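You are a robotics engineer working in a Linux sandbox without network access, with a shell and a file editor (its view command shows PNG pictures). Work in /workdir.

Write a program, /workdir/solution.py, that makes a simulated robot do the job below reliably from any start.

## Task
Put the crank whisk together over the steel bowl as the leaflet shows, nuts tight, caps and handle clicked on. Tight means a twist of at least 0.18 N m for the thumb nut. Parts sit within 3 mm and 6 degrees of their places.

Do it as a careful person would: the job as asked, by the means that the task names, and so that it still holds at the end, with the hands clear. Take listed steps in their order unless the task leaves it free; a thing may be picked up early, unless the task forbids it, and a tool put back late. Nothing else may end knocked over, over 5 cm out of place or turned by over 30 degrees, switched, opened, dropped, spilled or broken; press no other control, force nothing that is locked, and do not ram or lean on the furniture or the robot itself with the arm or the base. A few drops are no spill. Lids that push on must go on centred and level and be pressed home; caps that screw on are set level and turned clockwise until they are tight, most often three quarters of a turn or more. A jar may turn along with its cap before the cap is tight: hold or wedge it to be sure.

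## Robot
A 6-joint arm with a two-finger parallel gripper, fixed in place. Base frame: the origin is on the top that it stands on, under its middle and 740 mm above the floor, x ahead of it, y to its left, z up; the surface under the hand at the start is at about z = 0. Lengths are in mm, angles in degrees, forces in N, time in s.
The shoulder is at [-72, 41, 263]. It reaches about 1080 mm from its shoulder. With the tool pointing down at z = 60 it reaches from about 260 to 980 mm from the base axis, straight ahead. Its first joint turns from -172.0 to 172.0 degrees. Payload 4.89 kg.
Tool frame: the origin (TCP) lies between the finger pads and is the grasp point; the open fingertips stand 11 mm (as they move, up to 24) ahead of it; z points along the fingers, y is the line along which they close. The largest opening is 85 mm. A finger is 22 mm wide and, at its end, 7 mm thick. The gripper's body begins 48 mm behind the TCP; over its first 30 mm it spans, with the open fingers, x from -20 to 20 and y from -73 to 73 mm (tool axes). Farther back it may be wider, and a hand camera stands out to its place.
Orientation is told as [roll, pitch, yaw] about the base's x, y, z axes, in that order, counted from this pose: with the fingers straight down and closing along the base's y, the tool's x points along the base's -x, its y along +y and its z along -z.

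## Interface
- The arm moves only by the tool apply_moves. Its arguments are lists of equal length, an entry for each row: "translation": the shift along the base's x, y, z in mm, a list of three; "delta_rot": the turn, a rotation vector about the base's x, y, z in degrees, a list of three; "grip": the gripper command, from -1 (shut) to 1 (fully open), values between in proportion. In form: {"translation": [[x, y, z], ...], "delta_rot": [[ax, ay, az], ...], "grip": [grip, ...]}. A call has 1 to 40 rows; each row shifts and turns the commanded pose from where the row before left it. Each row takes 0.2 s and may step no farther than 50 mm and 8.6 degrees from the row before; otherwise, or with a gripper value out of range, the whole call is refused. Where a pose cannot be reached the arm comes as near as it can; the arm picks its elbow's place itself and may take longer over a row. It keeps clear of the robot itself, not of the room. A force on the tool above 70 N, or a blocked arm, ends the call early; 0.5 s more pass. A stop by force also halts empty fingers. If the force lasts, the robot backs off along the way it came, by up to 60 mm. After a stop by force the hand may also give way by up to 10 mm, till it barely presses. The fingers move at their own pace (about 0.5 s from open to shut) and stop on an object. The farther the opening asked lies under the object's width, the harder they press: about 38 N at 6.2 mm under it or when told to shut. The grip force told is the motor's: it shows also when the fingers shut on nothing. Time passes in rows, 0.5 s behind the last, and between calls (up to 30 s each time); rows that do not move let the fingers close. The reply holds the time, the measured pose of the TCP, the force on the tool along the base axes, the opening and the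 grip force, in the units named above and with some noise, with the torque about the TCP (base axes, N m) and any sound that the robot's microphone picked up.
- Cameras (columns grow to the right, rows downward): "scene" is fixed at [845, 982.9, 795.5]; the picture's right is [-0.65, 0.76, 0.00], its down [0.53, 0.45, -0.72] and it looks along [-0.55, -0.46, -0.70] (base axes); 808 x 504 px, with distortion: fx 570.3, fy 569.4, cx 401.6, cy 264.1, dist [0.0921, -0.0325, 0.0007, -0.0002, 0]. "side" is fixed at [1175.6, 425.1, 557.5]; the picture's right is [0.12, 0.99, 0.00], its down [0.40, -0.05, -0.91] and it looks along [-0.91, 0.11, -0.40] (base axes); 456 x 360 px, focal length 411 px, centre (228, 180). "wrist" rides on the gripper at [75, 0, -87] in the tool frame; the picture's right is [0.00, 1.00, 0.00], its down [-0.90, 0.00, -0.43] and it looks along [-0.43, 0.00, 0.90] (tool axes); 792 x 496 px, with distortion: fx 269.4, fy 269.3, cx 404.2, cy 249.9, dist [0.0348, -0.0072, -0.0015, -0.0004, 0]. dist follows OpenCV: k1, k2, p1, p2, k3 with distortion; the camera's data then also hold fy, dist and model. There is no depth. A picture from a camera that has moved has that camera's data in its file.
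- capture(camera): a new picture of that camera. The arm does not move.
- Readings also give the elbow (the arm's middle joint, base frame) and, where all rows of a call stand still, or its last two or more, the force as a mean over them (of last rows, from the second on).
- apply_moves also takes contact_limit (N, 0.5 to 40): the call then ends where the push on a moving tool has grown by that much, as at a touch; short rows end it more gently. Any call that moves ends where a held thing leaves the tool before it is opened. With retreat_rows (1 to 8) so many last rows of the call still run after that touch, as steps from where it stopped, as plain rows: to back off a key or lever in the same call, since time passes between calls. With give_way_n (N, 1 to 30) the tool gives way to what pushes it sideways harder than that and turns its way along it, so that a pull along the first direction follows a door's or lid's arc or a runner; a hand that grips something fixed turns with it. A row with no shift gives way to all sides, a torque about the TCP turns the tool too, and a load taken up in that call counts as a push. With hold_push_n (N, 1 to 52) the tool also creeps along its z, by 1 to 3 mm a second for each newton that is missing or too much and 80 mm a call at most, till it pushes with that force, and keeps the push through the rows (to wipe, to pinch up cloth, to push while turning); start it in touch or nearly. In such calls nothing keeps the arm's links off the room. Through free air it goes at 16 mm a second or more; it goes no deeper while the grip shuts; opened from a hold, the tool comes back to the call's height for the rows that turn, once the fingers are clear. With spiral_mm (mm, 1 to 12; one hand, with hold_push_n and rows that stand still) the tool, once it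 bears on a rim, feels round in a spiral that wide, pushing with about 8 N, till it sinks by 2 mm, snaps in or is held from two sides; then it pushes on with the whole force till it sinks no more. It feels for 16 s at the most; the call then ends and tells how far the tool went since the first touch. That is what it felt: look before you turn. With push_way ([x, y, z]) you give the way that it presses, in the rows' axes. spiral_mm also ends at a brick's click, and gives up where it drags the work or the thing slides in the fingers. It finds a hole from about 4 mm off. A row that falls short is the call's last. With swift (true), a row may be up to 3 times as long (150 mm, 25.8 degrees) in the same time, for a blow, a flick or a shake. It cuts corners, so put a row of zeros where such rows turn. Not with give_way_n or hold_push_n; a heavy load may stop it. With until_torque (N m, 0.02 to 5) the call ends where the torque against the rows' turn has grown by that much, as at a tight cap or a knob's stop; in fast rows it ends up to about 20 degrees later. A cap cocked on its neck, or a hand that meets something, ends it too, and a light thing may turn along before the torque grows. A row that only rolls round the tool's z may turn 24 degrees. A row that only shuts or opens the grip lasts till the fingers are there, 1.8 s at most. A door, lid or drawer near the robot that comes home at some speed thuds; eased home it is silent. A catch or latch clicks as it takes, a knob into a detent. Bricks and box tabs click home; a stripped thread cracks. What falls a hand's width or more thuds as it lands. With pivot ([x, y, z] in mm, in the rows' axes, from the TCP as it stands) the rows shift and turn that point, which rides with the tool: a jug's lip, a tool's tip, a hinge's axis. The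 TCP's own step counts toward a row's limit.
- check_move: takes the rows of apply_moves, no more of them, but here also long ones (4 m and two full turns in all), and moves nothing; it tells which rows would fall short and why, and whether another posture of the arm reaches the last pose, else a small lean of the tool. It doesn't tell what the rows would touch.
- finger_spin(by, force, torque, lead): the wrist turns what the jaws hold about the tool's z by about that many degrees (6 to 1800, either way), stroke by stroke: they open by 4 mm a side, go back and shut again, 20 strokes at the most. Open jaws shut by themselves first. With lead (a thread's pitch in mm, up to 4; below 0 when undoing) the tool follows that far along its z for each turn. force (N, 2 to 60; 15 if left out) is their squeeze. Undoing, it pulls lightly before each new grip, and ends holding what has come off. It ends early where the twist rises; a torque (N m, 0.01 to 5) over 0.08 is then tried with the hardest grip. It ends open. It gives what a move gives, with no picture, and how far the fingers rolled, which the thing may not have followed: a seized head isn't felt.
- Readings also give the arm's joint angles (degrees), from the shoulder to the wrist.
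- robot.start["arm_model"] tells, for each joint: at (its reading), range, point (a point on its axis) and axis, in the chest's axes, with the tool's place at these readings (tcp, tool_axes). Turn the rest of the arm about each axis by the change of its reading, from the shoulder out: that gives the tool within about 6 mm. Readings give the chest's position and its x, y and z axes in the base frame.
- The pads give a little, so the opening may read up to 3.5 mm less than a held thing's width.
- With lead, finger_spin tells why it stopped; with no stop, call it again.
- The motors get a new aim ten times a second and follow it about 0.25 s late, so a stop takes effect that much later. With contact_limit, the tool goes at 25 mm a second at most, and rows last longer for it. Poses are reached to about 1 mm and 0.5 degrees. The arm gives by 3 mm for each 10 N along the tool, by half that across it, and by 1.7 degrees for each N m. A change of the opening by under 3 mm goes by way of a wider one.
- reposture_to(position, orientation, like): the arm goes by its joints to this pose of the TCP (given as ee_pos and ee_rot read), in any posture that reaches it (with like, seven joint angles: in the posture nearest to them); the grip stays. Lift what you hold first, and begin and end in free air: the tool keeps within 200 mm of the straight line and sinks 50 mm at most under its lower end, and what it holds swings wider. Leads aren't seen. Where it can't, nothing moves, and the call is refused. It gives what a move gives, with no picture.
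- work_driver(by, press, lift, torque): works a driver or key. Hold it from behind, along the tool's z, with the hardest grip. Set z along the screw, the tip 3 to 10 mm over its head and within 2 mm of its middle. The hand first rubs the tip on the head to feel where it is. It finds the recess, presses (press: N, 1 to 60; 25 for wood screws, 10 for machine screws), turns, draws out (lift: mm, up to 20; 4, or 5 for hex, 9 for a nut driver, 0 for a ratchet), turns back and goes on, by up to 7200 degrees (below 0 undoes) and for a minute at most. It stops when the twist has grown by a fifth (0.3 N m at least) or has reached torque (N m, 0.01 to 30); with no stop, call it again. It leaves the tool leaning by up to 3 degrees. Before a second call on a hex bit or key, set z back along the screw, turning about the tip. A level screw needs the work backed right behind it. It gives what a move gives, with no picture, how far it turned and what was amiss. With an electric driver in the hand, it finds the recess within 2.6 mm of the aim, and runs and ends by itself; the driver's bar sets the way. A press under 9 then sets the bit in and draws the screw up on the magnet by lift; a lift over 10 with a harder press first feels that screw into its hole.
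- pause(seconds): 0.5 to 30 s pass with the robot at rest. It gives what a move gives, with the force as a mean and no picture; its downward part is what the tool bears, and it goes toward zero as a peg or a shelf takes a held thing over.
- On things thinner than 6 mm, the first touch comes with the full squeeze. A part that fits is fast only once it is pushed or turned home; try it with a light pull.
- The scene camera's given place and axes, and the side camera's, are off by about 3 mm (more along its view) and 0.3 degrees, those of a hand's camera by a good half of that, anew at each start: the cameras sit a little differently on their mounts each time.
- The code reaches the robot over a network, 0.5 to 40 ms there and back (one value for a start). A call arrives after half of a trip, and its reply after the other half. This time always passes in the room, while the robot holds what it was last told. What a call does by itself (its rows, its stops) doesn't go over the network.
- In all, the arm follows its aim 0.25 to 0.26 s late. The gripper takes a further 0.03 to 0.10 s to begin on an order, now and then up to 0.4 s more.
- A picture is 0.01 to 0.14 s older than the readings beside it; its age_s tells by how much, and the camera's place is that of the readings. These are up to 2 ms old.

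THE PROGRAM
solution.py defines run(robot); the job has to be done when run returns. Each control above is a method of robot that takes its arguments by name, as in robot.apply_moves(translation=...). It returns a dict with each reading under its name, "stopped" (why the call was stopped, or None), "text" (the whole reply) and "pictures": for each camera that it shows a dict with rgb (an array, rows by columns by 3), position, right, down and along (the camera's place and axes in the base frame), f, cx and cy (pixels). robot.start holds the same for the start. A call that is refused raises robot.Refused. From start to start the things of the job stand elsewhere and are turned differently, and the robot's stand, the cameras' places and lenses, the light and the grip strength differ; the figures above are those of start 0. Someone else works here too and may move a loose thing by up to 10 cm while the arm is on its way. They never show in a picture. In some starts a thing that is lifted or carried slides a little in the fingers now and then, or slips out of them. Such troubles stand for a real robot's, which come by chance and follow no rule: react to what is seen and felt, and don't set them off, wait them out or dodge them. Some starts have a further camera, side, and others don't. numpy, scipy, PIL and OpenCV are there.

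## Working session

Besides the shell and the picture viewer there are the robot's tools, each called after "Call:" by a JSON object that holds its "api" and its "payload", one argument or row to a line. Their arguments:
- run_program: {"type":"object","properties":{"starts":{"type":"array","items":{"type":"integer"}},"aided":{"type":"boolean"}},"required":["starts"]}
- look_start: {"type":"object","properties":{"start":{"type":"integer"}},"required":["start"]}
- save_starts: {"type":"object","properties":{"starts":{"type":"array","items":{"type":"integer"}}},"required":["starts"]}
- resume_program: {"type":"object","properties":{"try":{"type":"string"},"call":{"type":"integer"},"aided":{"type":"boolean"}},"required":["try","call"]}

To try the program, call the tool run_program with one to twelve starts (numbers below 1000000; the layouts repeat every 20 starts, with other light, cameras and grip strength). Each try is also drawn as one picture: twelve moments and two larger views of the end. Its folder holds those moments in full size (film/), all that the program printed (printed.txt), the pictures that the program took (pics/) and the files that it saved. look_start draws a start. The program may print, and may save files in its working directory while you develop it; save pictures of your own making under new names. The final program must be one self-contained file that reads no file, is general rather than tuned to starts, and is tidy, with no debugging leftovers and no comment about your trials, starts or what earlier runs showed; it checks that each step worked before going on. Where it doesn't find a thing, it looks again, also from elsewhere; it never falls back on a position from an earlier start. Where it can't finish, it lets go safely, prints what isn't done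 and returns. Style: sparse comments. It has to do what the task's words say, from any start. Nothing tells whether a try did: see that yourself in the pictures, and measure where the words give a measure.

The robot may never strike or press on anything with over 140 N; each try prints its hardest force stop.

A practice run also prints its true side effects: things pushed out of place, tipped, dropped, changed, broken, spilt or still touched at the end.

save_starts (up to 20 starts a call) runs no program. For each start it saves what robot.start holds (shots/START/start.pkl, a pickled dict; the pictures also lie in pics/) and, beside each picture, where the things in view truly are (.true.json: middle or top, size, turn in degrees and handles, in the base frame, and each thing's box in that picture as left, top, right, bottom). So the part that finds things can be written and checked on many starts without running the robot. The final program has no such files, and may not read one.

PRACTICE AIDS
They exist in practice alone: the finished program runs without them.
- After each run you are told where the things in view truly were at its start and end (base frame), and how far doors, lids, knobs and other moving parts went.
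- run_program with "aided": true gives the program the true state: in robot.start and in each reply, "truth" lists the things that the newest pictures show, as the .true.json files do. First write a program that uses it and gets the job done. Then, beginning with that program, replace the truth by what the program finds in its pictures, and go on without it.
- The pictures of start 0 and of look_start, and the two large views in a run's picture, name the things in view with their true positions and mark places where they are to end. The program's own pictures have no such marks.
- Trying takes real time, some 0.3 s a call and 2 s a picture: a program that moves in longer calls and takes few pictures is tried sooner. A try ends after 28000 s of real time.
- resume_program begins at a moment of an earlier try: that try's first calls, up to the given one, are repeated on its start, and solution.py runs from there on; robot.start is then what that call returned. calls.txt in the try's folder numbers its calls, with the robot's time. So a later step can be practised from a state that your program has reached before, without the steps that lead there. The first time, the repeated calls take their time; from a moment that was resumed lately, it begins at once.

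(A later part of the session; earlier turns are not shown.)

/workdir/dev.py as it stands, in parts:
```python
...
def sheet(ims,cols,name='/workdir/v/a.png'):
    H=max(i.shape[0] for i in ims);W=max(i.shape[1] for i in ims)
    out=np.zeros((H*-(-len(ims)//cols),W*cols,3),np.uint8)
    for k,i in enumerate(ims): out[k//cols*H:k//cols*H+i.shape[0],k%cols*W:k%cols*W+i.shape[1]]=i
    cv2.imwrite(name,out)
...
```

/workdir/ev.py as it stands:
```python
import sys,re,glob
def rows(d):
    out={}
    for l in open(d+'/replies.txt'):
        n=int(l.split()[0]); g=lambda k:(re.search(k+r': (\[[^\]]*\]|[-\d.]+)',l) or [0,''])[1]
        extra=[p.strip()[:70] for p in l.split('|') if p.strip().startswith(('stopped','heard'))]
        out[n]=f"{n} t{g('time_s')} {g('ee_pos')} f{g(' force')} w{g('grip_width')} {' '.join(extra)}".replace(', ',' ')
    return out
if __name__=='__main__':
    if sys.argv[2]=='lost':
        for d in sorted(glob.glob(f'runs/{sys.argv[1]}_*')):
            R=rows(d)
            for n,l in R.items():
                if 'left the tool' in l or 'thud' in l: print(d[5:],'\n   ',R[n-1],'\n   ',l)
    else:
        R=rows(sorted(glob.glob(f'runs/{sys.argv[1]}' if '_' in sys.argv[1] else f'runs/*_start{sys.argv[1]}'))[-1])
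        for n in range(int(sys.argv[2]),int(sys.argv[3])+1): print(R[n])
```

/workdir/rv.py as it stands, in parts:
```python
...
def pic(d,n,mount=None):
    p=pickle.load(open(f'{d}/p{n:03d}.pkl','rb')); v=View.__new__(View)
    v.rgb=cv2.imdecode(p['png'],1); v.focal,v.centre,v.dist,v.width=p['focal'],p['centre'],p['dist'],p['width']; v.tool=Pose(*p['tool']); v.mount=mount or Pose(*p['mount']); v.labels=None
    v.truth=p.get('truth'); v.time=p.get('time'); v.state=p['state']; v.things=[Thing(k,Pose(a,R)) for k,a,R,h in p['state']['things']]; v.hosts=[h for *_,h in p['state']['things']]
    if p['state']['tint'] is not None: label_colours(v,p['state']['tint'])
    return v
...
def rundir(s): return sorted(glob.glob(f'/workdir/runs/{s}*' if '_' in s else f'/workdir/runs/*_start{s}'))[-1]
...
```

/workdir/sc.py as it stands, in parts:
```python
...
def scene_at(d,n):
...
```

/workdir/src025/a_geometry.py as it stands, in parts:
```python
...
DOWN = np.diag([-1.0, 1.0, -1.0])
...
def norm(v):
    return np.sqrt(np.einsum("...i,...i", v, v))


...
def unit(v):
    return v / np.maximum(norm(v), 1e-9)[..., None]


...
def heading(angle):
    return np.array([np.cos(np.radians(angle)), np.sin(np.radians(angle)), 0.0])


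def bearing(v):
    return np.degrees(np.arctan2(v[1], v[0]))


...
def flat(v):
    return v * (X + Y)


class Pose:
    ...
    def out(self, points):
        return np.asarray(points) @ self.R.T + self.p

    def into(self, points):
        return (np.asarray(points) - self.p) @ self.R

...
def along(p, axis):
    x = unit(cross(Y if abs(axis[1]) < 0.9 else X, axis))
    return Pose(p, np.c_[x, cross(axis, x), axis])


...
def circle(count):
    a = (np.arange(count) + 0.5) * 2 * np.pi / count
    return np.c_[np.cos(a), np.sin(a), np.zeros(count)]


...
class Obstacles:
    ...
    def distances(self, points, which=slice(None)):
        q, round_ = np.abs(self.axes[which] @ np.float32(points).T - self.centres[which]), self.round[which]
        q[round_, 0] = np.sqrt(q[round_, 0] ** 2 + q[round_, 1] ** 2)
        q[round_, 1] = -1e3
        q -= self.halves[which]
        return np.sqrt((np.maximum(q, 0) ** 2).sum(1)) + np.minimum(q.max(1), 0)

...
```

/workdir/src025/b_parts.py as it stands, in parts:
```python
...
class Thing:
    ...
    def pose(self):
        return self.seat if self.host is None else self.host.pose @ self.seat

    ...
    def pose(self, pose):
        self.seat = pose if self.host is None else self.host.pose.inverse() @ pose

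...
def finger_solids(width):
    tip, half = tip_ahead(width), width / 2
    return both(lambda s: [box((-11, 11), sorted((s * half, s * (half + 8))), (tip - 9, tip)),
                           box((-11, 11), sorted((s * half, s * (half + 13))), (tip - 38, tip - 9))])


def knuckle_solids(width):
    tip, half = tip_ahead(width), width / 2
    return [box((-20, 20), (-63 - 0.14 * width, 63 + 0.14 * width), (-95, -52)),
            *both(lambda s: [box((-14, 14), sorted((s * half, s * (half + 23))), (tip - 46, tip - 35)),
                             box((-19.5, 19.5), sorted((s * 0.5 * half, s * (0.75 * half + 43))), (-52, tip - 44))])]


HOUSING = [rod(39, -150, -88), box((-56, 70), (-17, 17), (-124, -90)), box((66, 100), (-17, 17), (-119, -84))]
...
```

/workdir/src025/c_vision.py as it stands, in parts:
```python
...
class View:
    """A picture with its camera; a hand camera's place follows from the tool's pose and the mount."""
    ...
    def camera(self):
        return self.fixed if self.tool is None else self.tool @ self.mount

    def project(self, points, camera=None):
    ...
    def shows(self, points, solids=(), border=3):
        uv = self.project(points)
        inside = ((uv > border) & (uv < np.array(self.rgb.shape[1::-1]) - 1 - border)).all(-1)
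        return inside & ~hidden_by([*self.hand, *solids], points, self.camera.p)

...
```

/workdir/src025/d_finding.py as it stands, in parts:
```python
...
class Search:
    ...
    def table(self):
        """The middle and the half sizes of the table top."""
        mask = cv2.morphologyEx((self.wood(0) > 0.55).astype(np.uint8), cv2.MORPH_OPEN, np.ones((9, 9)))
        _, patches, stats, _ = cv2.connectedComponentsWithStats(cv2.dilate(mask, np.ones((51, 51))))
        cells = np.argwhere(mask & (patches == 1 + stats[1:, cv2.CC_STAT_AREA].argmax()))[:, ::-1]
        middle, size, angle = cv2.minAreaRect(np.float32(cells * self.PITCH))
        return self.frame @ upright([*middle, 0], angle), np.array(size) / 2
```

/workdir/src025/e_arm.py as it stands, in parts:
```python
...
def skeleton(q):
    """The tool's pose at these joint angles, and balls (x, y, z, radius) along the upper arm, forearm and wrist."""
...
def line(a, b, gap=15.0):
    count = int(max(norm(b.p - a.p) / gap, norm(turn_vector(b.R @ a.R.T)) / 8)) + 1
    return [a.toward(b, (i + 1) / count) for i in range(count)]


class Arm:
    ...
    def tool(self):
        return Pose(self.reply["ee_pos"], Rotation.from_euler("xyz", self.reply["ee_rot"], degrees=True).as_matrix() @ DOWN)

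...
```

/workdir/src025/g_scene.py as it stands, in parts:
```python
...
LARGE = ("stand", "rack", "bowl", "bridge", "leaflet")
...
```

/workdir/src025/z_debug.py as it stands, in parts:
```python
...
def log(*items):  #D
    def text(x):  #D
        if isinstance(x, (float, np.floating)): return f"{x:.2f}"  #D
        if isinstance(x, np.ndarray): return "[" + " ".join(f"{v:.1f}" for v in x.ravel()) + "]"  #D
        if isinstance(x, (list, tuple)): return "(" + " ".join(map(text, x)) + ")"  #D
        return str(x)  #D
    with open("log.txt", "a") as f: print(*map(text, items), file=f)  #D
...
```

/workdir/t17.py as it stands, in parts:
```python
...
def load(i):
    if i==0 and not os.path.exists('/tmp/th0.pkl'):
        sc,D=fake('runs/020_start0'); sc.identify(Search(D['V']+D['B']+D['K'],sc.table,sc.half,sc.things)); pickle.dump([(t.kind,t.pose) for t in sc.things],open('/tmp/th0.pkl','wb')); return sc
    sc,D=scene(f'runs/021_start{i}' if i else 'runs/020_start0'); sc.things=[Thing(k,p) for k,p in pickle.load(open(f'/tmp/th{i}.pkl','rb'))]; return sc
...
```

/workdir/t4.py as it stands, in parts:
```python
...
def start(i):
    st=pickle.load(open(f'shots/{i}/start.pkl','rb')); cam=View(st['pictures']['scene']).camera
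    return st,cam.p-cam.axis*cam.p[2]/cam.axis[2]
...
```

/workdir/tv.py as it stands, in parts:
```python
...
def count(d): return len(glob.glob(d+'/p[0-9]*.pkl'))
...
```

```bash
cd /workdir && python3 ev.py 025_start11 141 156; python3 - <<'E'
from rv import *
d=rundir('025_start11')
for n in (49,50,51,52,53):
    v=pic(d,n)
    print(n,v.time,v.tool.p.round(),[(t['name'][:12],t['centre'],t.get('turn')) for t in v.truth if t['name'] in('whisk stand','footed steel bowl') or 'nut' in t['name']])
E
python3 rv.py 025_start11 3 0.6 - 50 51 52
```

```text
141 t560.4 [295.1 -472.6 172.6] f[0.6 -0.2 -0.1] w42.4 
142 t562.5 [295.1 -472.6 238.1] f[0.4 0.2 -0.8] w42.4 
143 t586.9 [175.6 -277.9 94.3] f[0.2 0.0 -0.1] w38.5 
144 t591.0 [178.9 -266.9 33.9] f[-1.5 -0.5 6.0] w38.5 
145 t591.9 [179.1 -266.4 29.9] f[-4.4 2.8 7.0] w38.5 
146 t592.8 [179.2 -265.9 30.1] f[-3.3 1.0 6.2] w27.9 
147 t597.2 [179.2 -267.2 98.5] f[0.2 -1.3 -0.5] w27.9 
148 t604.4 [524.1 26.2 52.9] f[0.5 0.0 -0.7] w27.9 
149 t606.2 [523.1 25.4 34.6] f[0.0 -0.4 -1.1] w27.9 
150 t608.8 [523.5 25.3 30.3] f[-0.6 0.6 3.3] w27.9 
151 t609.5 [523.6 25.3 30.3] f[-0.7 0.3 0.1] w27.9 
152 t610.5 [523.7 25.4 29.2] f[0.0 -0.3 -0.7] w38.4 
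153 t612.6 [512.5 16.7 93.0] f[0.6 -0.4 0.9] w38.4 
154 t614.8 [528.8 30.2 93.0] f[-0.3 0.1 -0.3] w46.2 
155 t618.8 [529.0 29.9 29.8] f[0.3 0.8 0.5] w46.2 
156 t619.7 [529.0 29.9 29.8] f[0.0 0.3 0.9] w27.8 
49 562.5 [ 295. -473.  238.] [('whisk stand', [295.0, -345.0, 79.0], None), ('footed steel', [294.0, -344.0, 70.0], None), ('thumb nut', [182.0, -263.0, 8.0], None), ('thumb nut', [295.0, -473.0, 153.0], None)]
50 586.9 [ 176. -278.   94.] [('whisk stand', [295.0, -345.0, 79.0], None), ('footed steel', [294.0, -344.0, 70.0], None), ('thumb nut', [182.0, -263.0, 8.0], None), ('thumb nut', [295.0, -473.0, 153.0], None)]
51 592.8 [ 179. -266.   30.] [('whisk stand', [295.0, -345.0, 79.0], None), ('footed steel', [295.0, -345.0, 72.0], None), ('thumb nut', [184.0, -264.0, 9.0], None), ('thumb nut', [295.0, -473.0, 153.0], None)]
52 604.4 [524.  26.  53.] [('whisk stand', [295.0, -345.0, 79.0], None), ('footed steel', [298.0, -346.0, 70.0], None), ('thumb nut', [529.0, 29.0, 32.0], None), ('thumb nut', [295.0, -473.0, 153.0], None)]
53 612.6 [512.  17.  93.] [('whisk stand', [295.0, -345.0, 79.0], None), ('footed steel', [298.0, -346.0, 70.0], None), ('thumb nut', [528.0, 30.0, 8.0], None), ('thumb nut', [295.0, -473.0, 153.0], None)]
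```

View /workdir/v/a.png

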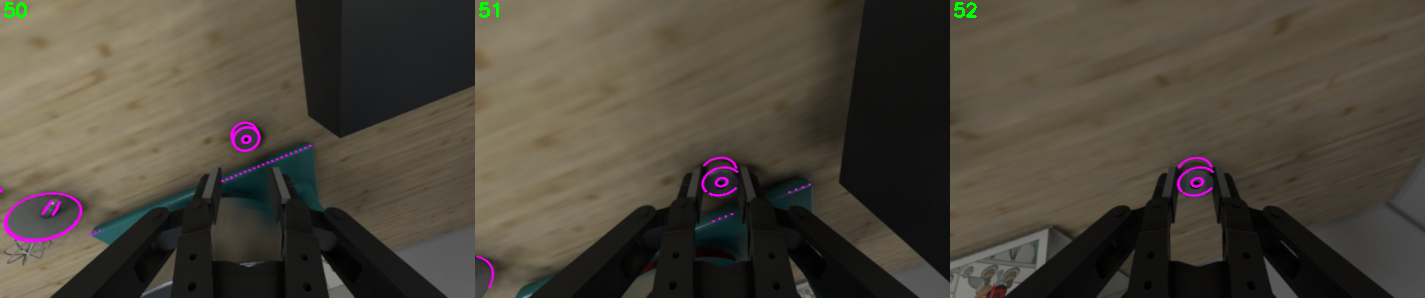

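```bash
cd /workdir && cat sc.py; python3 - <<'E'
from rv import *
d=rundir('025_start11')
v=pic(d,51)
bowl=[t for t in v.things if t.kind=='bowl'][0]
print(bowl.pose.p, v.tool.p, v.tool.axis, v.width)
rimpts=bowl.pose.out(100*circle(200)+103*Z)
loc=v.tool.into(rimpts)
for w in (38,28):
  for name,sol in [('finger',finger_solids(w)),('kn',knuckle_solids(w)),('housing',HOUSING)]:
    D=Obstacles(sol).distances(loc)
    for i in range(len(sol)):
        print(w,name,i,round(float(D[i].min()),1),loc[D[i].argmin()].round())
E
sed -n 144,146p runs/025_start11/replies.txt | cut -c1-600
```

```text
from rv import *
class FakeArm:
    def __init__(s,tool,w): s.tool=s.pose=s.aim=tool; s.width=s.opening=w
    def reaches(s,p): return True
    def follow(s,p,*a,**k): s.tool=s.pose=s.aim=p[-1]
def scene_at(d,n):
    v=pic(d,n); sc=Scene.__new__(Scene); sc.arm=FakeArm(v.tool,v.width); sc.mount=v.mount; sc.lens=pic(d,n); st=v.state
    sc.things=v.things; sc.tint=st['tint']; sc.half=st['half']; sc.table=Pose(*st['table']); sc.arm.held=None
    poses=[t.pose for t in v.things]
    for t,h,p in zip(v.things,v.hosts,poses):
        if h is not None:
            t.host=sc.arm if h<0 else v.things[h]; t.seat=(v.tool if h<0 else poses[h]).inverse()@p
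            if h<0: sc.arm.held=t
    sc.caution=0; sc.unknown=[]; sc.fallen={}; sc.raise_walls(); return sc,v
[ 294.42 -344.12   18.  ] [ 179.2 -265.9   30.1] [ 0.2   0.11 -0.97] 27.9
38 finger 0 108.6 [-49.  -3. -87.]
38 finger 1 82.4 [-49.  -9. -88.]
38 finger 2 104.9 [-58.  26. -80.]
38 finger 3 79.7 [-54.  18. -82.]
38 kn 0 28.6 [-49. -16. -89.]
38 kn 1 74.0 [-49.  -9. -88.]
38 kn 2 46.0 [-49.  -6. -87.]
38 kn 3 71.4 [-54.  18. -82.]
38 kn 4 45.4 [-51.   9. -84.]
38 housing 0 10.4 [-49.  -6. -87.]
38 housing 1 1.1 [-49. -16. -89.]
38 housing 2 114.6 [-49. -16. -89.]
28 finger 0 108.8 [-50.  -0. -86.]
28 finger 1 82.6 [-49.  -3. -87.]
28 finger 2 105.8 [-56.  23. -81.]
28 finger 3 80.5 [-54.  18. -82.]
28 kn 0 28.6 [-49. -16. -89.]
28 kn 1 74.2 [-49.  -6. -87.]
28 kn 2 45.8 [-49.  -3. -87.]
28 kn 3 72.1 [-54.  18. -82.]
28 kn 4 45.3 [-51.   6. -85.]
28 housing 0 10.4 [-49.  -6. -87.]
28 housing 1 1.1 [-49. -16. -89.]
28 housing 2 114.6 [-49. -16. -89.]
144 time_s: 591.0 | ee_pos: [178.9, -266.9, 33.9] | ee_rot: [9.8, -8.3, -21.5] | force: [-1.5, -0.5, 6.0] | ft_torque: [-0.27, -0.32, -0.13] | grip_width: 38.5 | gripper_force: 0.1 | joint angles: [-102.6, 15.6, 0.0, 156.1, 163.2, 80.4, -82.5] | elbow: [40.4, -112.9, 669.2] | joints allow a turn about the tool's z of: [110.0, -20.0] | chest position: [-0.1, 0.0, 263.0] | chest axes: [[1.0, 0.0, 0.0], [0.0, 1.0, -0.0001], [0.0, 0.0001, 1.0]]
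145 time_s: 591.9 | ee_pos: [179.1, -266.4, 29.9] | ee_rot: [10.0, -8.3, -21.4] | force: [-4.4, 2.8, 7.0] | ft_torque: [-0.54, -0.62, -0.11] | grip_width: 38.5 | gripper_force: 0.1 | joint angles: [-102.7, 16.7, 0.0, 156.1, 164.1, 80.4, -82.7] | elbow: [41.1, -118.8, 673.5] | joints allow a turn about the tool's z of: [110.0, -20.0] | chest position: [-0.1, 0.0, 263.0] | chest axes: [[1.0, 0.0, 0.0001], [0.0, 1.0, -0.0001], [-0.0001, 0.0001, 1.0]]
146 time_s: 592.8 | ee_pos: [179.2, -265.9, 30.1] | ee_rot: [10.1, -8.2, -21.7] | force: [-3.3, 1.0, 6.2] | mean force: [-3.34, 1.31, 7.06] | ft_torque: [-0.37, -0.41, -0.08] | grip_width: 27.9 | gripper_force: 22.3 | joint angles: [-102.6, 16.7, 0.0, 156.1, 163.9, 80.4, -82.4] | elbow: [41.9, -119.3, 671.5] | joints allow a turn about the tool's z of: [110.0, -20.0] | chest position: [-0.1, 0.0, 263.0] | chest axes: [[1.0, 0.0, 0.0], [0.0, 1.0, -0.0001], [0.0, 0.0001, 1.0]]
```

```bash
cd /workdir && cat > t40.py <<'E'
from rv import *
import re
for d in sorted(glob.glob(f'runs/{sys.argv[1]}_*')):
    step={}; cur='survey'
    for l in open(d+'/log.txt'):
        if l.startswith('=='): cur=l.split()[1]
        m=re.match(r'\s+pic (\d+)',l)
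        if m: step[int(m[1])]=cur
    last=None; out=[]
    for n,f in enumerate(sorted(glob.glob(d+'/p*.pkl')),1):
        P=pickle.load(open(f,'rb'))
        T={t['name']:t for t in P['truth'] or []}
        if 'whisk stand' in T:
            t=T['whisk stand']; o=(*map(int,t['centre'][:2]),t.get('turn_deg'))
            mine=[(p[:2].round(1).tolist(),round(bearing(R[:,0]),1)) for k,p,R,h in P['state']['things'] if k=='stand']
            if o!=last: out.append(f'p{n}:{step.get(n)}{o}'); last=o
    print(d[9:],*out,mine)
print(t)
E
python3 t40.py 025; cat t16.py
```

```text
start0 p1:survey(121, 401, None) p60:nut(120, 400, None) [([120.1, 401.3], np.float64(153.5))]
start1 p1:survey(381, 290, None) p56:nut(381, 289, None) [([381.2, 289.6], np.float64(-176.2))]
start10 p1:survey(362, 124, None) p23:survey(365, 124, None) p26:survey(366, 124, None) p29:survey(368, 125, None) [([368.3, 124.9], np.float64(-178.8))]
start11 p1:survey(295, -345, None) p57:nut(295, -344, None) [([294.9, -345.0], np.float64(90.3))]
start13 p1:survey(176, 599, None) p135:nut(176, 598, None) [([176.3, 599.6], np.float64(174.0))]
start16 p1:survey(3, 405, None) [([3.3, 405.3], np.float64(45.8))]
start17 p1:survey(427, 236, None) p49:nut(426, 235, None) [([426.5, 236.1], np.float64(1.0))]
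start18 p1:survey(455, 60, None) p59:nut(454, 60, None) p63:nut(453, 60, None) [([454.9, 59.7], np.float64(70.4))]
start2 p1:survey(383, -97, None) p79:nut(382, -96, None) [([383.1, -97.0], np.float64(57.6))]
start7 p1:survey(475, -142, None) p56:nut(476, -143, None) p60:nut(475, -142, None) [([475.3, -142.9], np.float64(135.2))]
{'name': 'whisk stand', 'centre': [475.0, -142.0, 79.0], 'size': [310.0, 140.0, 158.0], 'yaw': -45.0, 'tilt': 0, 'foot_top_z': [0.0, 158.0]}
from t17 import *
import time
class FA:
    def __init__(s,tool): s.tool=s.pose=s.aim=tool; s.width=s.opening=85; s.held=None; s.n=0
    def reaches(s,p): return True
    def grip(s,o): s.opening=o
    def follow(s,p,st,**k): s.path=[s.aim]+p; s.st=np.array(st); s.tool=s.pose=s.aim=p[-1]
def load2(i):
    if i in (5,8,9,14):
        import sc as S
        d=f'runs/023_start{i}'; n=next(n for n in range(1,40) if len(pickle.load(open(f'{d}/p{n:03d}.pkl','rb'))['state']['things'])==20)
        sc=S.scene_at(d,n)[0]
    else: sc=load(i); sc.caution=0; sc.unknown=[]; sc.raise_walls()
    sc.fallen={}; return sc
def walk(sc,routes=True):
    stand=sc.all('stand')[0]; out=[]; J=Job.__new__(Job); J.scene=sc; J.barred=[]; arm=sc.arm=FA(tool_pose(flat(stand.pose.p)+400*Z,bearing(stand.pose.p-SHOULDER))); paths=[]
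    def go(goal,tag,op=None):
        t0=time.process_time(); ok=sc.travel(goal,op); dt=time.process_time()-t0
        if not ok: out.append(f'NOWAY-{tag}({dt:.0f}s)'); arm.aim=arm.tool=arm.pose=goal
        else:
            paths.append((tag,arm.held,arm.path))
            if arm.st.min()<12 or dt>3: out.append(f'[{tag} g{arm.st.min()/1.8:.0f} {dt:.0f}s]')
    def do(pl,seats,entry,turning=0):
        t=pl.thing; t.pose=t.pose@pl.spin; tool=t.pose@pl.grip.tool
        if routes: go(tool.shifted(pl.back),'to-'+t.kind[:3],pl.grip.opening)
        arm.tool=arm.pose=arm.aim=tool; t.hand_over(arm); arm.held=t; arm.width=pl.grip.width; arm.tool=arm.pose=arm.aim=tool.shifted(pl.lift[-1])
        pose=placings(sc,t,pl.grip.tool,pl.grip.width+10,seats,entry,turning,8)[0][1]
        if routes: go(pose.shifted((entry+POISE)*Z)@t.seat.inverse(),'with-'+t.kind[:3])
        t.host=None; t.seat=pose; arm.held=None; arm.opening=arm.width=pl.grip.opening; tool=pose@pl.grip.tool
        arm.tool=arm.pose=arm.aim=tool.shifted(easiest_way_in(Clearance(sc.solids(t),arm.opening),tool,t)[1])
    def text(pl): return f'{angle_between(pl.grip.tool.axis,-Z):.0f}w{pl.grip.width:.0f}/{pl.cost:.0f}'+('*' if len(pl.lift)>1 else '')
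    def step(kind,host,seat):
        goal=host.pose@seat; moved=[]
        for a in range(5):
            t0=time.process_time(); pl,build=J.next_move(sc.loose(kind),goal,moved); dt=time.process_time()-t0
            if not pl: out.append(kind+':NONE!!!'); t=sc.loose(kind)[0]; break
            t=pl.thing
            if pl.cost>5 or not build or dt>8: out.append(f"{'' if build else 'MOVE-'}{t.kind[:3]}:{text(pl)}({dt:.0f}s)")
            if build: do(pl,[goal],JOINTS[kind].entry,TURNING.get(kind,0)); break
            do(pl,free_spots(sc,t,righted(t.kind,t.pose.tilt)),0); moved.append(t)
        t.host=host; t.seat=seat; return t
    dr=way_to_drag(sc,stand,stand.pose)
    if dr: out.append(f'DRAG{(dr[1].p-stand.pose.p).round()}'); go(dr[0].tool.shifted(-50*dr[0].tool.axis),'drag',26); stand.pose=dr[1]
    step("ring", stand, Pose(18 * Z)); step("bowl", stand, Pose(18 * Z))
    for side in (-1, 1): step("spacer", stand, Pose([side * POST, 0, 93]))
    bridge = step("bridge", stand, upright(133 * Z, 0 if stand.pose.into(SHOULDER)[1] < 0 else 180))
    for side in (-1, 1): step("nut", stand, Pose([side * POST, 0, 145]))
    whisks = [step("whisk", bridge, Pose([side * SPINDLE, 0, 12])) for side in (-1, 1)]
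    for whisk in whisks: step("gear", whisk, Pose(4 * Z))
    for whisk in whisks: step("cap", whisk, Pose(22 * Z))
    step("funnel", bridge, Pose([0, TAB, -16])); crank = step("crank", bridge, Pose(16 * Z))
    step("handle", crank, Pose([CRANK_ARM, 0, 45])); step("blue cap", bridge, Pose(61 * Z))
    walk.paths=paths
    return ' '.join(out)
if __name__=='__main__':
  for i in map(int,sys.argv[1:]):
    sc=load2(i); t0=time.process_time()
    print(i,walk(sc),round(time.process_time()-t0),flush=True)
```

```bash
cd /workdir && ls shots | head -30; cat > t41.py <<'E'
from rv import *
ims=[]
for s in sorted(os.listdir('shots'),key=int):
    st=pickle.load(open(f'shots/{s}/start.pkl','rb'))
    tool=Pose(st["ee_pos"], Rotation.from_euler("xyz", st["ee_rot"], degrees=True).as_matrix() @ DOWN)
    for name in ('scene','side'):
        if name not in st['pictures']: continue
        v=View(st['pictures'][name]); c=tool.out([0,0,-100]); d=norm(v.camera.p-c)/v.focal[0]
        e=tool.into(v.camera.p)-[0,0,-100]
        if v.shows(c[None],border=30)[0]: ims.append((d,s,name,v,tool,unit(e).round(2)))
ims.sort(key=lambda x:x[0])
out=[]
for d,s,name,v,tool,e in ims[:8]:
    print(round(d,2),s,name,e)
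    c=v.project(tool.out([0,0,-90])); h=int(130/d); k=320/(2*h)
    M=np.float32([[k,0,160-k*c[0]],[0,k,160-k*c[1]]]); im=cv2.warpAffine(v.rgb[...,::-1],M,(320,320),flags=cv2.INTER_CUBIC)
    im=(255*(im/255.)**0.6).astype(np.uint8)
    for sol in HOUSING[1:]:
        P=v.project(tool.out(sol.pose.out(np.array(list(itertools.product(*[(-h,h) for h in sol.half]))))))@M[:,:2].T+M[:,2]
        for i,j in itertools.combinations(range(8),2):
            if bin(i^j).count('1')==1: cv2.line(im,tuple(P[i].round().astype(int).tolist()),tuple(P[j].round().astype(int).tolist()),(255,0,255),1)
    out.append(im)
sheet(out,4)
E
python3 t41.py
```

```text
0
1
10
11
12
13
14
15
16
17
18
19
2
3
4
5
6
7
8
9
1.29 17 scene [-0.76 -0.6  -0.27]
1.33 1 scene [-0.85  0.09 -0.52]
1.38 4 scene [-0.32 -0.74 -0.6 ]
1.4 15 scene [-0.01 -0.69 -0.72]
1.41 10 scene [-0.93 -0.06 -0.37]
1.42 18 scene [-0.73 -0.38 -0.57]
1.42 13 scene [ 0.27  0.69 -0.67]
1.47 9 scene [-0.84  0.01 -0.55]
```

View /workdir/v/a.png

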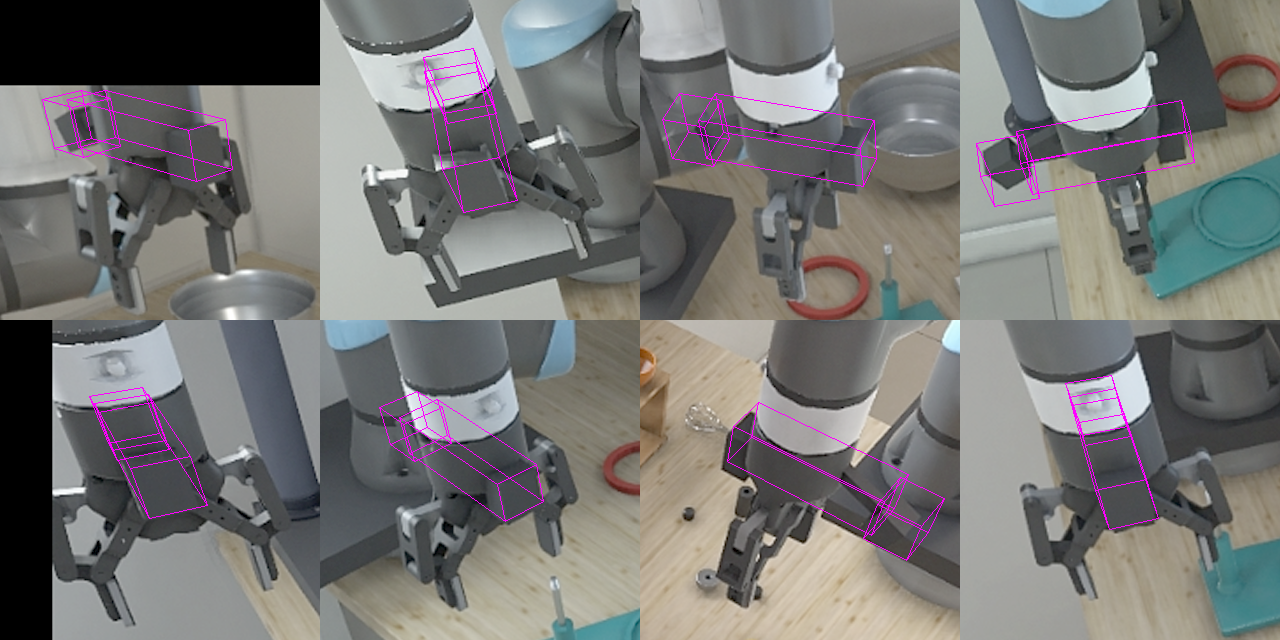

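```bash
cd /workdir && cat > t42.py <<'E'
from rv import *
import re
for d in sorted(glob.glob('runs/02[3-9]_*')+glob.glob('runs/0[3-9]*_*')):
    if len(sys.argv)>1 and not d[5:].startswith(sys.argv[1]): continue
    L=open(d+'/log.txt').read().splitlines(); R=open(d+'/replies.txt').read().splitlines(); n=0
    for i,l in enumerate(L):
        m=re.match(r'\s+pic (\d+)',l)
        if m: n=int(m[1])
        if 'slipped out' in l:
            kind=l.split('the ')[1].split(' slipped')[0]
            c=next((int(x.split()[2]) for x in L[max(i-2,0):i] if '! call' in x),None)
            g=lambda r:np.array(eval(re.search(r'ee_pos: (\[[^\]]*\])',r)[1]))
            pos=g(R[c-1]) if c else None; 
            try:
                a=pickle.load(open(f'{d}/p{n:03d}.pkl','rb')); b=pickle.load(open(f'{d}/p{n+3:03d}.pkl','rb'))
                A={(t['name'],*t['centre']) for t in a['truth']}
                new=[(t['name'][:14],t['centre'],t['tilt']) for t in b['truth'] if (t['name'],*t['centre']) not in A and pos is not None and norm(flat(np.array(t['centre'])-pos))<200 and kind.split()[-1] in t['name']]
            except Exception as e: new=e
            print(d[5:],kind,'tcp',pos,'from',None if not c else round(norm(g(R[c-2])-pos)),new)
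E
python3 t42.py
```

```text
023_start0 ring tcp [ 37.3 407.5 100.6] from 185 [('bowl ring', [53.0, 386.0, 27.0], 4)]
023_start1 bowl tcp [-82.2 476.6 271.1] from 98 [('footed steel b', [-84.0, 474.0, 52.0], 0)]
023_start1 spacer tcp [632.  325.5 211.8] from 102 [('spacer', [658.0, 332.0, 20.0], 0)]
023_start1 nut tcp [421.8 412.5 241.4] from 350 [('thumb nut', [516.0, 453.0, 8.0], 0)]
023_start1 cap tcp [476.1 304.2 283.9] from 439 [('spindle cap', [366.0, 326.0, 42.0], 88)]
023_start14 nut tcp [ 539.9 -163.8   96.6] from 69 [('thumb nut', [538.0, -164.0, 8.0], 0)]
023_start14 nut tcp [ 540.6 -163.7   64.3] from 34 [('thumb nut', [541.0, -163.0, 8.0], 0)]
023_start2 spacer tcp [ 590.9 -404.1  232.5] from 145 [('spacer', [642.0, -402.0, 10.0], 90)]
023_start3 ring tcp [327.5 141.2  75.2] from 45 [('bowl ring', [292.0, 115.0, 6.0], 0)]
023_start4 blue cap tcp [ 729.6 -319.9   79. ] from 51 []
023_start4 blue cap tcp [ 659.  -281.2  102.9] from 336 []
023_start9 whisk tcp [739.9 148.7  92.2] from 54 [('wire whisk', [635.0, 52.0, 22.0], 85)]
025_start0 ring tcp [-67.8 279.4 100.5] from 20 [('bowl ring', [-63.0, 192.0, 6.0], 0)]
025_start0 cap tcp [310.  428.1 112.3] from 335 [('spindle cap', [148.0, 490.0, 8.0], 87)]
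025_start13 nut tcp [227.1 261.2  90. ] from 60 [('thumb nut', [226.0, 261.0, 8.0], 0)]
025_start13 nut tcp [352.9 405.7  97.5] from 192 [('thumb nut', [344.0, 295.0, 8.0], 180)]
025_start13 whisk tcp [559.5  62.7 136.2] from 159 [('wire whisk', [557.0, 48.0, 22.0], 85)]
025_start16 nut tcp [528.3 507.5  51.7] from 24 [('thumb nut', [544.0, 497.0, 8.0], 0)]
025_start17 gear tcp [490.9  10.3  95. ] from 219 [('small gear', [570.0, 43.0, 9.0], 0)]
025_start18 gear tcp [575.7 -39.9 159. ] from 213 [('small gear', [622.0, -14.0, 9.0], 0)]
025_start2 bridge tcp [520.3  72.7 108.5] from 52 [('gear bridge', [531.0, 85.0, 37.0], 0)]
025_start7 spacer tcp None from None []
025_start7 crank tcp [ 695.4 -265.9   95.2] from 68 [('crank gear', [764.0, -233.0, 20.0], 104)]
```

```bash
cd /workdir && cat t39.py; grep -n "outside" runs/02[3-5]_*/log.txt | cut -c1-200; grep -n "outside" runs/025_start7/replies.txt | cut -c1-900
```

```text
from sc import *
from t16 import FA
sc,v=scene_at('runs/025_start7',124); sc0,_=scene_at('runs/025_start7',23); sc.walls=sc0.walls
class A(Arm):
    tool=pose=None; width=85; reply=dict(stopped=None)
    def __init__(s): pass
    def reaches(s,p): return True
    def send(s,poses,**k):
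        for i,p in enumerate(poses[:16]):
            q=posture(p,30); up=skeleton(q)[1]
            print(i+1,p.p.round(),q.round()[:3],Obstacles(sc0.walls).gap(up[:,:3],up[:,3],200))
        s.tool=s.pose=s.aim=poses[-1]; return dict(stopped=None)
arm=sc.arm=A(); arm.aim=arm.tool=v.tool; arm.opening=85; arm.held=None
sc.unknown=[box((-1500, 1500), (-1500, 1500), (0, 150))]
sc.travel(pic('runs/025_start7',125).tool)
runs/024_start10/log.txt:163:   ! call 134 stopped in row 22: the arm was blocked (forearm on something outside)
runs/024_start10/log.txt:164:TROUBLE the arm stopped on its way (stopped in row 22: the arm was blocked (forearm on something outside); the commanded pose is now the measured one)
runs/024_start10/log.txt:181:   ! call 145 stopped in row 25: the arm was blocked (forearm on something outside)
runs/024_start10/log.txt:182:TROUBLE the arm stopped on its way (stopped in row 25: the arm was blocked (forearm on something outside); the commanded pose is now the measured one)
runs/024_start10/log.txt:199:   ! call 158 stopped in row 25: the arm was blocked (forearm on something outside)
runs/024_start10/log.txt:200:TROUBLE the arm stopped on its way (stopped in row 25: the arm was blocked (forearm on something outside); the commanded pose is now the measured one)
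runs/024_start10/log.txt:217:   ! call 169 stopped in row 25: the arm was blocked (forearm on something outside)
runs/024_start10/log.txt:218:TROUBLE the arm stopped on its way (stopped in row 25: the arm was blocked (forearm on something outside); the commanded pose is now the measured one)
runs/024_start10/log.txt:235:   ! call 181 stopped in row 25: the arm was blocked (forearm on something outside)
runs/024_start10/log.txt:236:TROUBLE the arm stopped on its way (stopped in row 25: the arm was blocked (forearm on something outside); the commanded pose is now the measured one)
runs/024_start10/log.txt:253:   ! call 194 stopped in row 25: the arm was blocked (forearm on something outside)
runs/024_start10/log.txt:254:TROUBLE the arm stopped on its way (stopped in row 25: the arm was blocked (forearm on something outside); the commanded pose is now the measured one)
runs/024_start10/log.txt:271:   ! call 205 stopped in row 25: the arm was blocked (forearm on something outside)
runs/024_start10/log.txt:272:TROUBLE the arm stopped on its way (stopped in row 25: the arm was blocked (forearm on something outside); the commanded pose is now the measured one)
runs/024_start10/log.txt:289:   ! call 216 stopped in row 25: the arm was blocked (forearm on something outside)
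runs/024_start10/log.txt:290:TROUBLE the arm stopped on its way (stopped in row 25: the arm was blocked (forearm on something outside); the commanded pose is now the measured one)
runs/024_start10/log.txt:303:   ! call 227 stopped in row 25: the arm was blocked (forearm on something outside)
runs/024_start10/log.txt:304:TROUBLE the arm stopped on its way (stopped in row 25: the arm was blocked (forearm on something outside); the commanded pose is now the measured one)
runs/024_start10/log.txt:321:   ! call 243 stopped in row 25: the arm was blocked (forearm on something outside)
runs/024_start10/log.txt:322:TROUBLE the arm stopped on its way (stopped in row 25: the arm was blocked (forearm on something outside); the commanded pose is now the measured one)
runs/024_start10/log.txt:339:   ! call 254 stopped in row 25: the arm was blocked (forearm on something outside)
runs/024_start10/log.txt:340:TROUBLE the arm stopped on its way (stopped in row 25: the arm was blocked (forearm on something outside); the commanded pose is now the measured one)
runs/024_start10/log.txt:357:   ! call 265 stopped in row 26: the arm was blocked (forearm on something outside)
runs/024_start10/log.txt:358:TROUBLE the arm stopped on its way (stopped in row 26: the arm was blocked (forearm on something outside); the commanded pose is now the measured one)
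runs/025_start7/log.txt:411:   ! call 363 stopped in row 12: the arm was blocked (upper arm on something outside)
runs/025_start7/log.txt:412:TROUBLE looking the arm stopped on its way (stopped in row 12: the arm was blocked (upper arm on something outside); the commanded pose is now the measured one)
363:363 time_s: 1399.9 | ee_pos: [286.3, 235.0, 258.3] | ee_rot: [0.3, -0.4, 67.5] | force: [-2.1, 1.4, -0.4] | ft_torque: [-0.11, -0.17, 0.01] | grip_width: 85.1 | gripper_force: 0.0 | joint angles: [21.4, -22.7, 0.0, 135.9, 113.3, 89.5, -46.1] | elbow: [-93.1, -54.0, 655.9] | joints allow a turn about the tool's z of: [220.0, -120.0] | the upper arm leant on something, up to 90 N | chest position: [-0.2, 0.0, 262.8] | chest axes: [[1.0, 0.0002, 0.0], [-0.0002, 1.0, 0.0], [0.0, 0.0, 1.0]] | hardest press of base, trunk or arm so far: 90 N | stops so far: 1 | stopped in row 12: the arm was blocked (upper arm on something outside); the commanded pose is now the measured one
```

```bash
cd /workdir && python3 t39.py; python3 - <<'E'
from sc import *
sc0,_=scene_at('runs/025_start7',23)
print(sc0.table.p,sc0.table.yaw,sc0.half)
for w in sc0.walls: print(w.pose.p.round(),w.half.round())
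for t in sc0.things: 
    if t.kind in LARGE: print(t.kind,t.pose.p.round(),sc0.table.into(t.pose.p).round())
q=np.array([21.4,-22.7,135.9,113.3,89.5,-46.1]); up=skeleton(q)[1]; print(up[-1], sc0.table.into(up[-1,:3]))
E
ls runs/025_start7/film | head -20; sed -n 362,365p runs/025_start7/replies.txt | cut -c1-260
```

```text
1 [153. 377. 262.] [ 56. -12. 128.] 88.56686401367188
2 [176. 382. 263.] [ 54. -10. 127.] 87.577880859375
3 [171. 363. 255.] [ 52. -14. 131.] 87.15237426757812
4 [195. 364. 229.] [ 50. -10. 133.] 86.4710693359375
5 [192. 339. 229.] [ 47. -15. 137.] 86.1490478515625
6 [227. 335. 230.] [ 42. -13. 136.] 81.66143798828125
7 [262. 329. 230.] [ 38. -11. 135.] 76.548095703125
8 [284. 313. 231.] [ 34. -12. 136.] 71.14202880859375
9 [286. 285. 231.] [ 29. -16. 139.] 58.69964599609375
10 [319. 271. 232.] [ 25. -15. 138.] 56.890106201171875
11 [350. 255. 232.] [ 20. -13. 137.] 58.405303955078125
12 [375. 235. 233.] [ 16. -12. 137.] 59.33648681640625
13 [367. 201. 233.] [ 10. -18. 140.] 37.39288330078125
14 [387. 176. 233.] [  5. -17. 140.] 38.79115295410156
15 [414. 153. 234.] [  1. -15. 139.] 49.907958984375
16 [440. 128. 234.] [ -3. -12. 137.] 64.01986694335938
[ 500.34 -117.76    0.  ] 45.15279006958008 [434.11 677.32]
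[902. 286. 700.] [ 165. 1500.  800.]
[-86. 466. 700.] [1500.  150.  800.]
stand [ 475. -143.    0.] [-35.  -0.   0.]
bridge [558. -28.   0.] [104.  23.   0.]
leaflet [674.  42.   0.] [235. -11.   0.]
rack [ 803. -243.    0.] [ 124. -303.    0.]
bowl [333. 197.   0.] [105. 340.   0.]
[-143.06   68.64  655.08   58.  ] [-321.58  587.61  655.08]
00_0s.png
01_46s.png
02_89s.png
03_168s.png
04_240s.png
05_340s.png
06_421s.png
07_705s.png
08_1004s.png
09_1241s.png
10_1395s.png
11_1546s.png
362 time_s: 1394.6 | ee_pos: [145.6, 375.4, 262.0] | ee_rot: [0.0, 0.2, 134.8] | force: [-0.2, -0.2, -0.4] | ft_torque: [-0.03, -0.01, 0.03] | grip_width: 85.1 | gripper_force: 0.0 | joint angles: [56.9, -12.2, 0.0, 128.6, 116.4, 90.1, -77.9] | elbow: [4.2, -6
363 time_s: 1399.9 | ee_pos: [286.3, 235.0, 258.3] | ee_rot: [0.3, -0.4, 67.5] | force: [-2.1, 1.4, -0.4] | ft_torque: [-0.11, -0.17, 0.01] | grip_width: 85.1 | gripper_force: 0.0 | joint angles: [21.4, -22.7, 0.0, 135.9, 113.3, 89.5, -46.1] | elbow: [-93.1, -
364 time_s: 1411.8 | ee_pos: [687.8, -561.5, 229.9] | ee_rot: [-0.2, -25.2, -44.1] | force: [-0.5, -0.8, -0.7] | ft_torque: [-0.02, 0.0, -0.04] | grip_width: 85.1 | gripper_force: 0.0 | joint angles: [-51.9, 42.0, 0.0, 74.1, 141.1, 86.9, -7.0] | elbow: [240.9,
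365 time_s: 1445.8 | ee_pos: [638.5, -218.1, 420.7] | ee_rot: [0.0, -5.1, -154.9] | force: [-0.6, 0.5, 0.1] | ft_torque: [-0.02, 0.02, 0.02] | grip_width: 85.1 | gripper_force: 0.1 | joint angles: [-31.5, 17.5, 0.0, 72.8, 87.3, 94.3, 123.5] | elbow: [171.3, -6
```

View /workdir/shots/7/pics/000_scene.png

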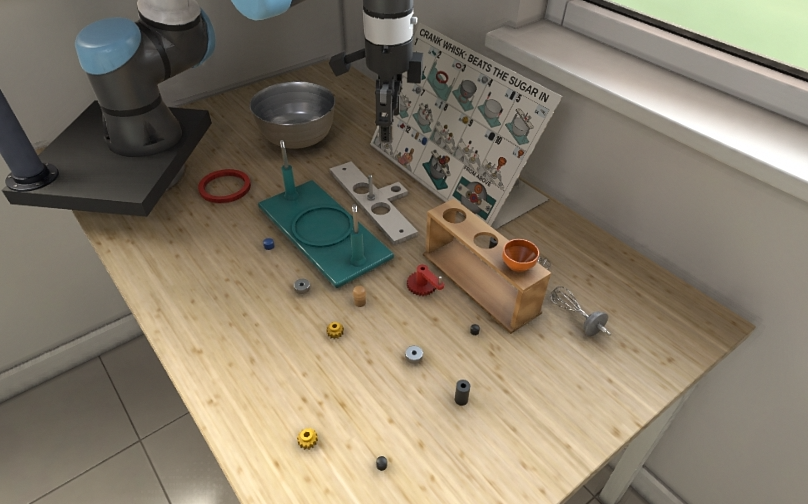

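```bash
cd /workdir && cat > t43.py <<'E'
from rv import *
ims=[]
for s in sorted(os.listdir('shots'),key=int):
    st=pickle.load(open(f'shots/{s}/start.pkl','rb'))
    q=np.delete(np.array(st['joint angles'],float),2); up,fore=skeleton(q)[1:3]
    for name in ('scene','side'):
        if name not in st['pictures']: continue
        v=View(st['pictures'][name]); 
        for tag,c in (('elbow',up[-1,:3]),('sh',up[0,:3])):
            d=norm(v.camera.p-c)/v.focal[0]
            if v.shows(c[None],border=35)[0] and tag=='elbow': ims.append((abs(unit(v.camera.p-c)@heading(q[0]+90)),d,s,name,v,q,c,tag))
ims.sort(key=lambda x:x[0])
out=[]
for e,d,s,name,v,q,c0,tag in ims[:4]:
    print(round(e,2),round(d,2),s,name,tag)
    c=v.project(c0); h=int(190/d); k=320/(2*h)
    M=np.float32([[k,0,160-k*c[0]],[0,k,160-k*c[1]]]); im=cv2.warpAffine(v.rgb[...,::-1],M,(320,320),flags=cv2.INTER_CUBIC)
    up,fore=skeleton(q)[1:3]
    for b in (up[-1],up[-3],fore[0],fore[2]):
        fr=along(b[:3],unit(v.camera.p-b[:3])); P=v.project(fr.out(b[3]*circle(40)))@M[:,:2].T+M[:,2]
        cv2.polylines(im,[P.round().astype(np.int32)],True,(255,0,255),1)
    out.append(im)
sheet(out,4)
E
python3 t43.py; sed -n 405,411p runs/025_start7/log.txt | cut -c1-150
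```

```text
0.94 5.19 19 side elbow
   pic 119
   pic 120
   pic 121
   pic 122
   pic 123
   pic 124
   ! call 363 stopped in row 12: the arm was blocked (upper arm on something outside)
```

View /workdir/v/a.png

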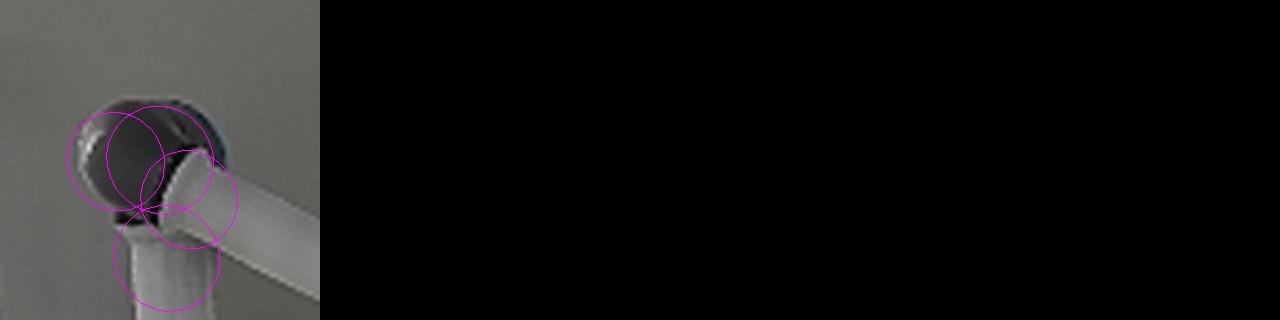

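```bash
cd /workdir && sed -i "s/ and tag=='elbow'/ and tag=='sh' and d<2.6/; s/for b in (up\[-1\],up\[-3\],fore\[0\],fore\[2\]):/for b in (up[0],np.r_[up[0,:3]+40*heading(q[0]+90),45]):/" t43.py && python3 t43.py
```

```text
0.05 2.31 5 scene sh
0.08 2.13 18 scene sh
0.14 2.41 15 scene sh
0.14 2.07 4 scene sh
```

View /workdir/v/a.png

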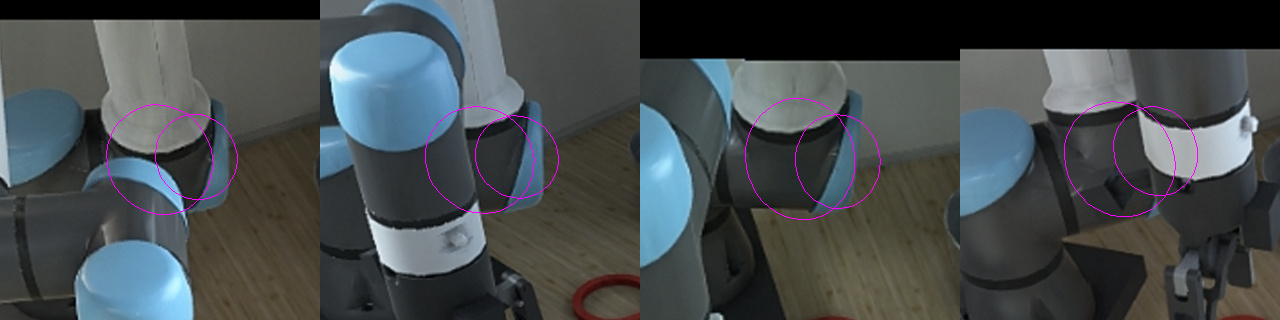

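```bash
cd /workdir && python3 - <<'E'
from rv import *
ims=[]
for s in sorted(os.listdir('shots'),key=int):
    st=pickle.load(open(f'shots/{s}/start.pkl','rb'))
    if 'side' in st['pictures']:
        im=cv2.resize(st['pictures']['side']['rgb'][...,::-1].copy(),(300,230)); cv2.putText(im,s,(3,16),0,.6,(0,255,0),2); ims.append(im)
print(len(ims))
ims.append(cv2.resize(cv2.imread('runs/025_start7/film/10_1395s.png'),(300,230)))
sheet(ims,5)
E
```

```text
20
```

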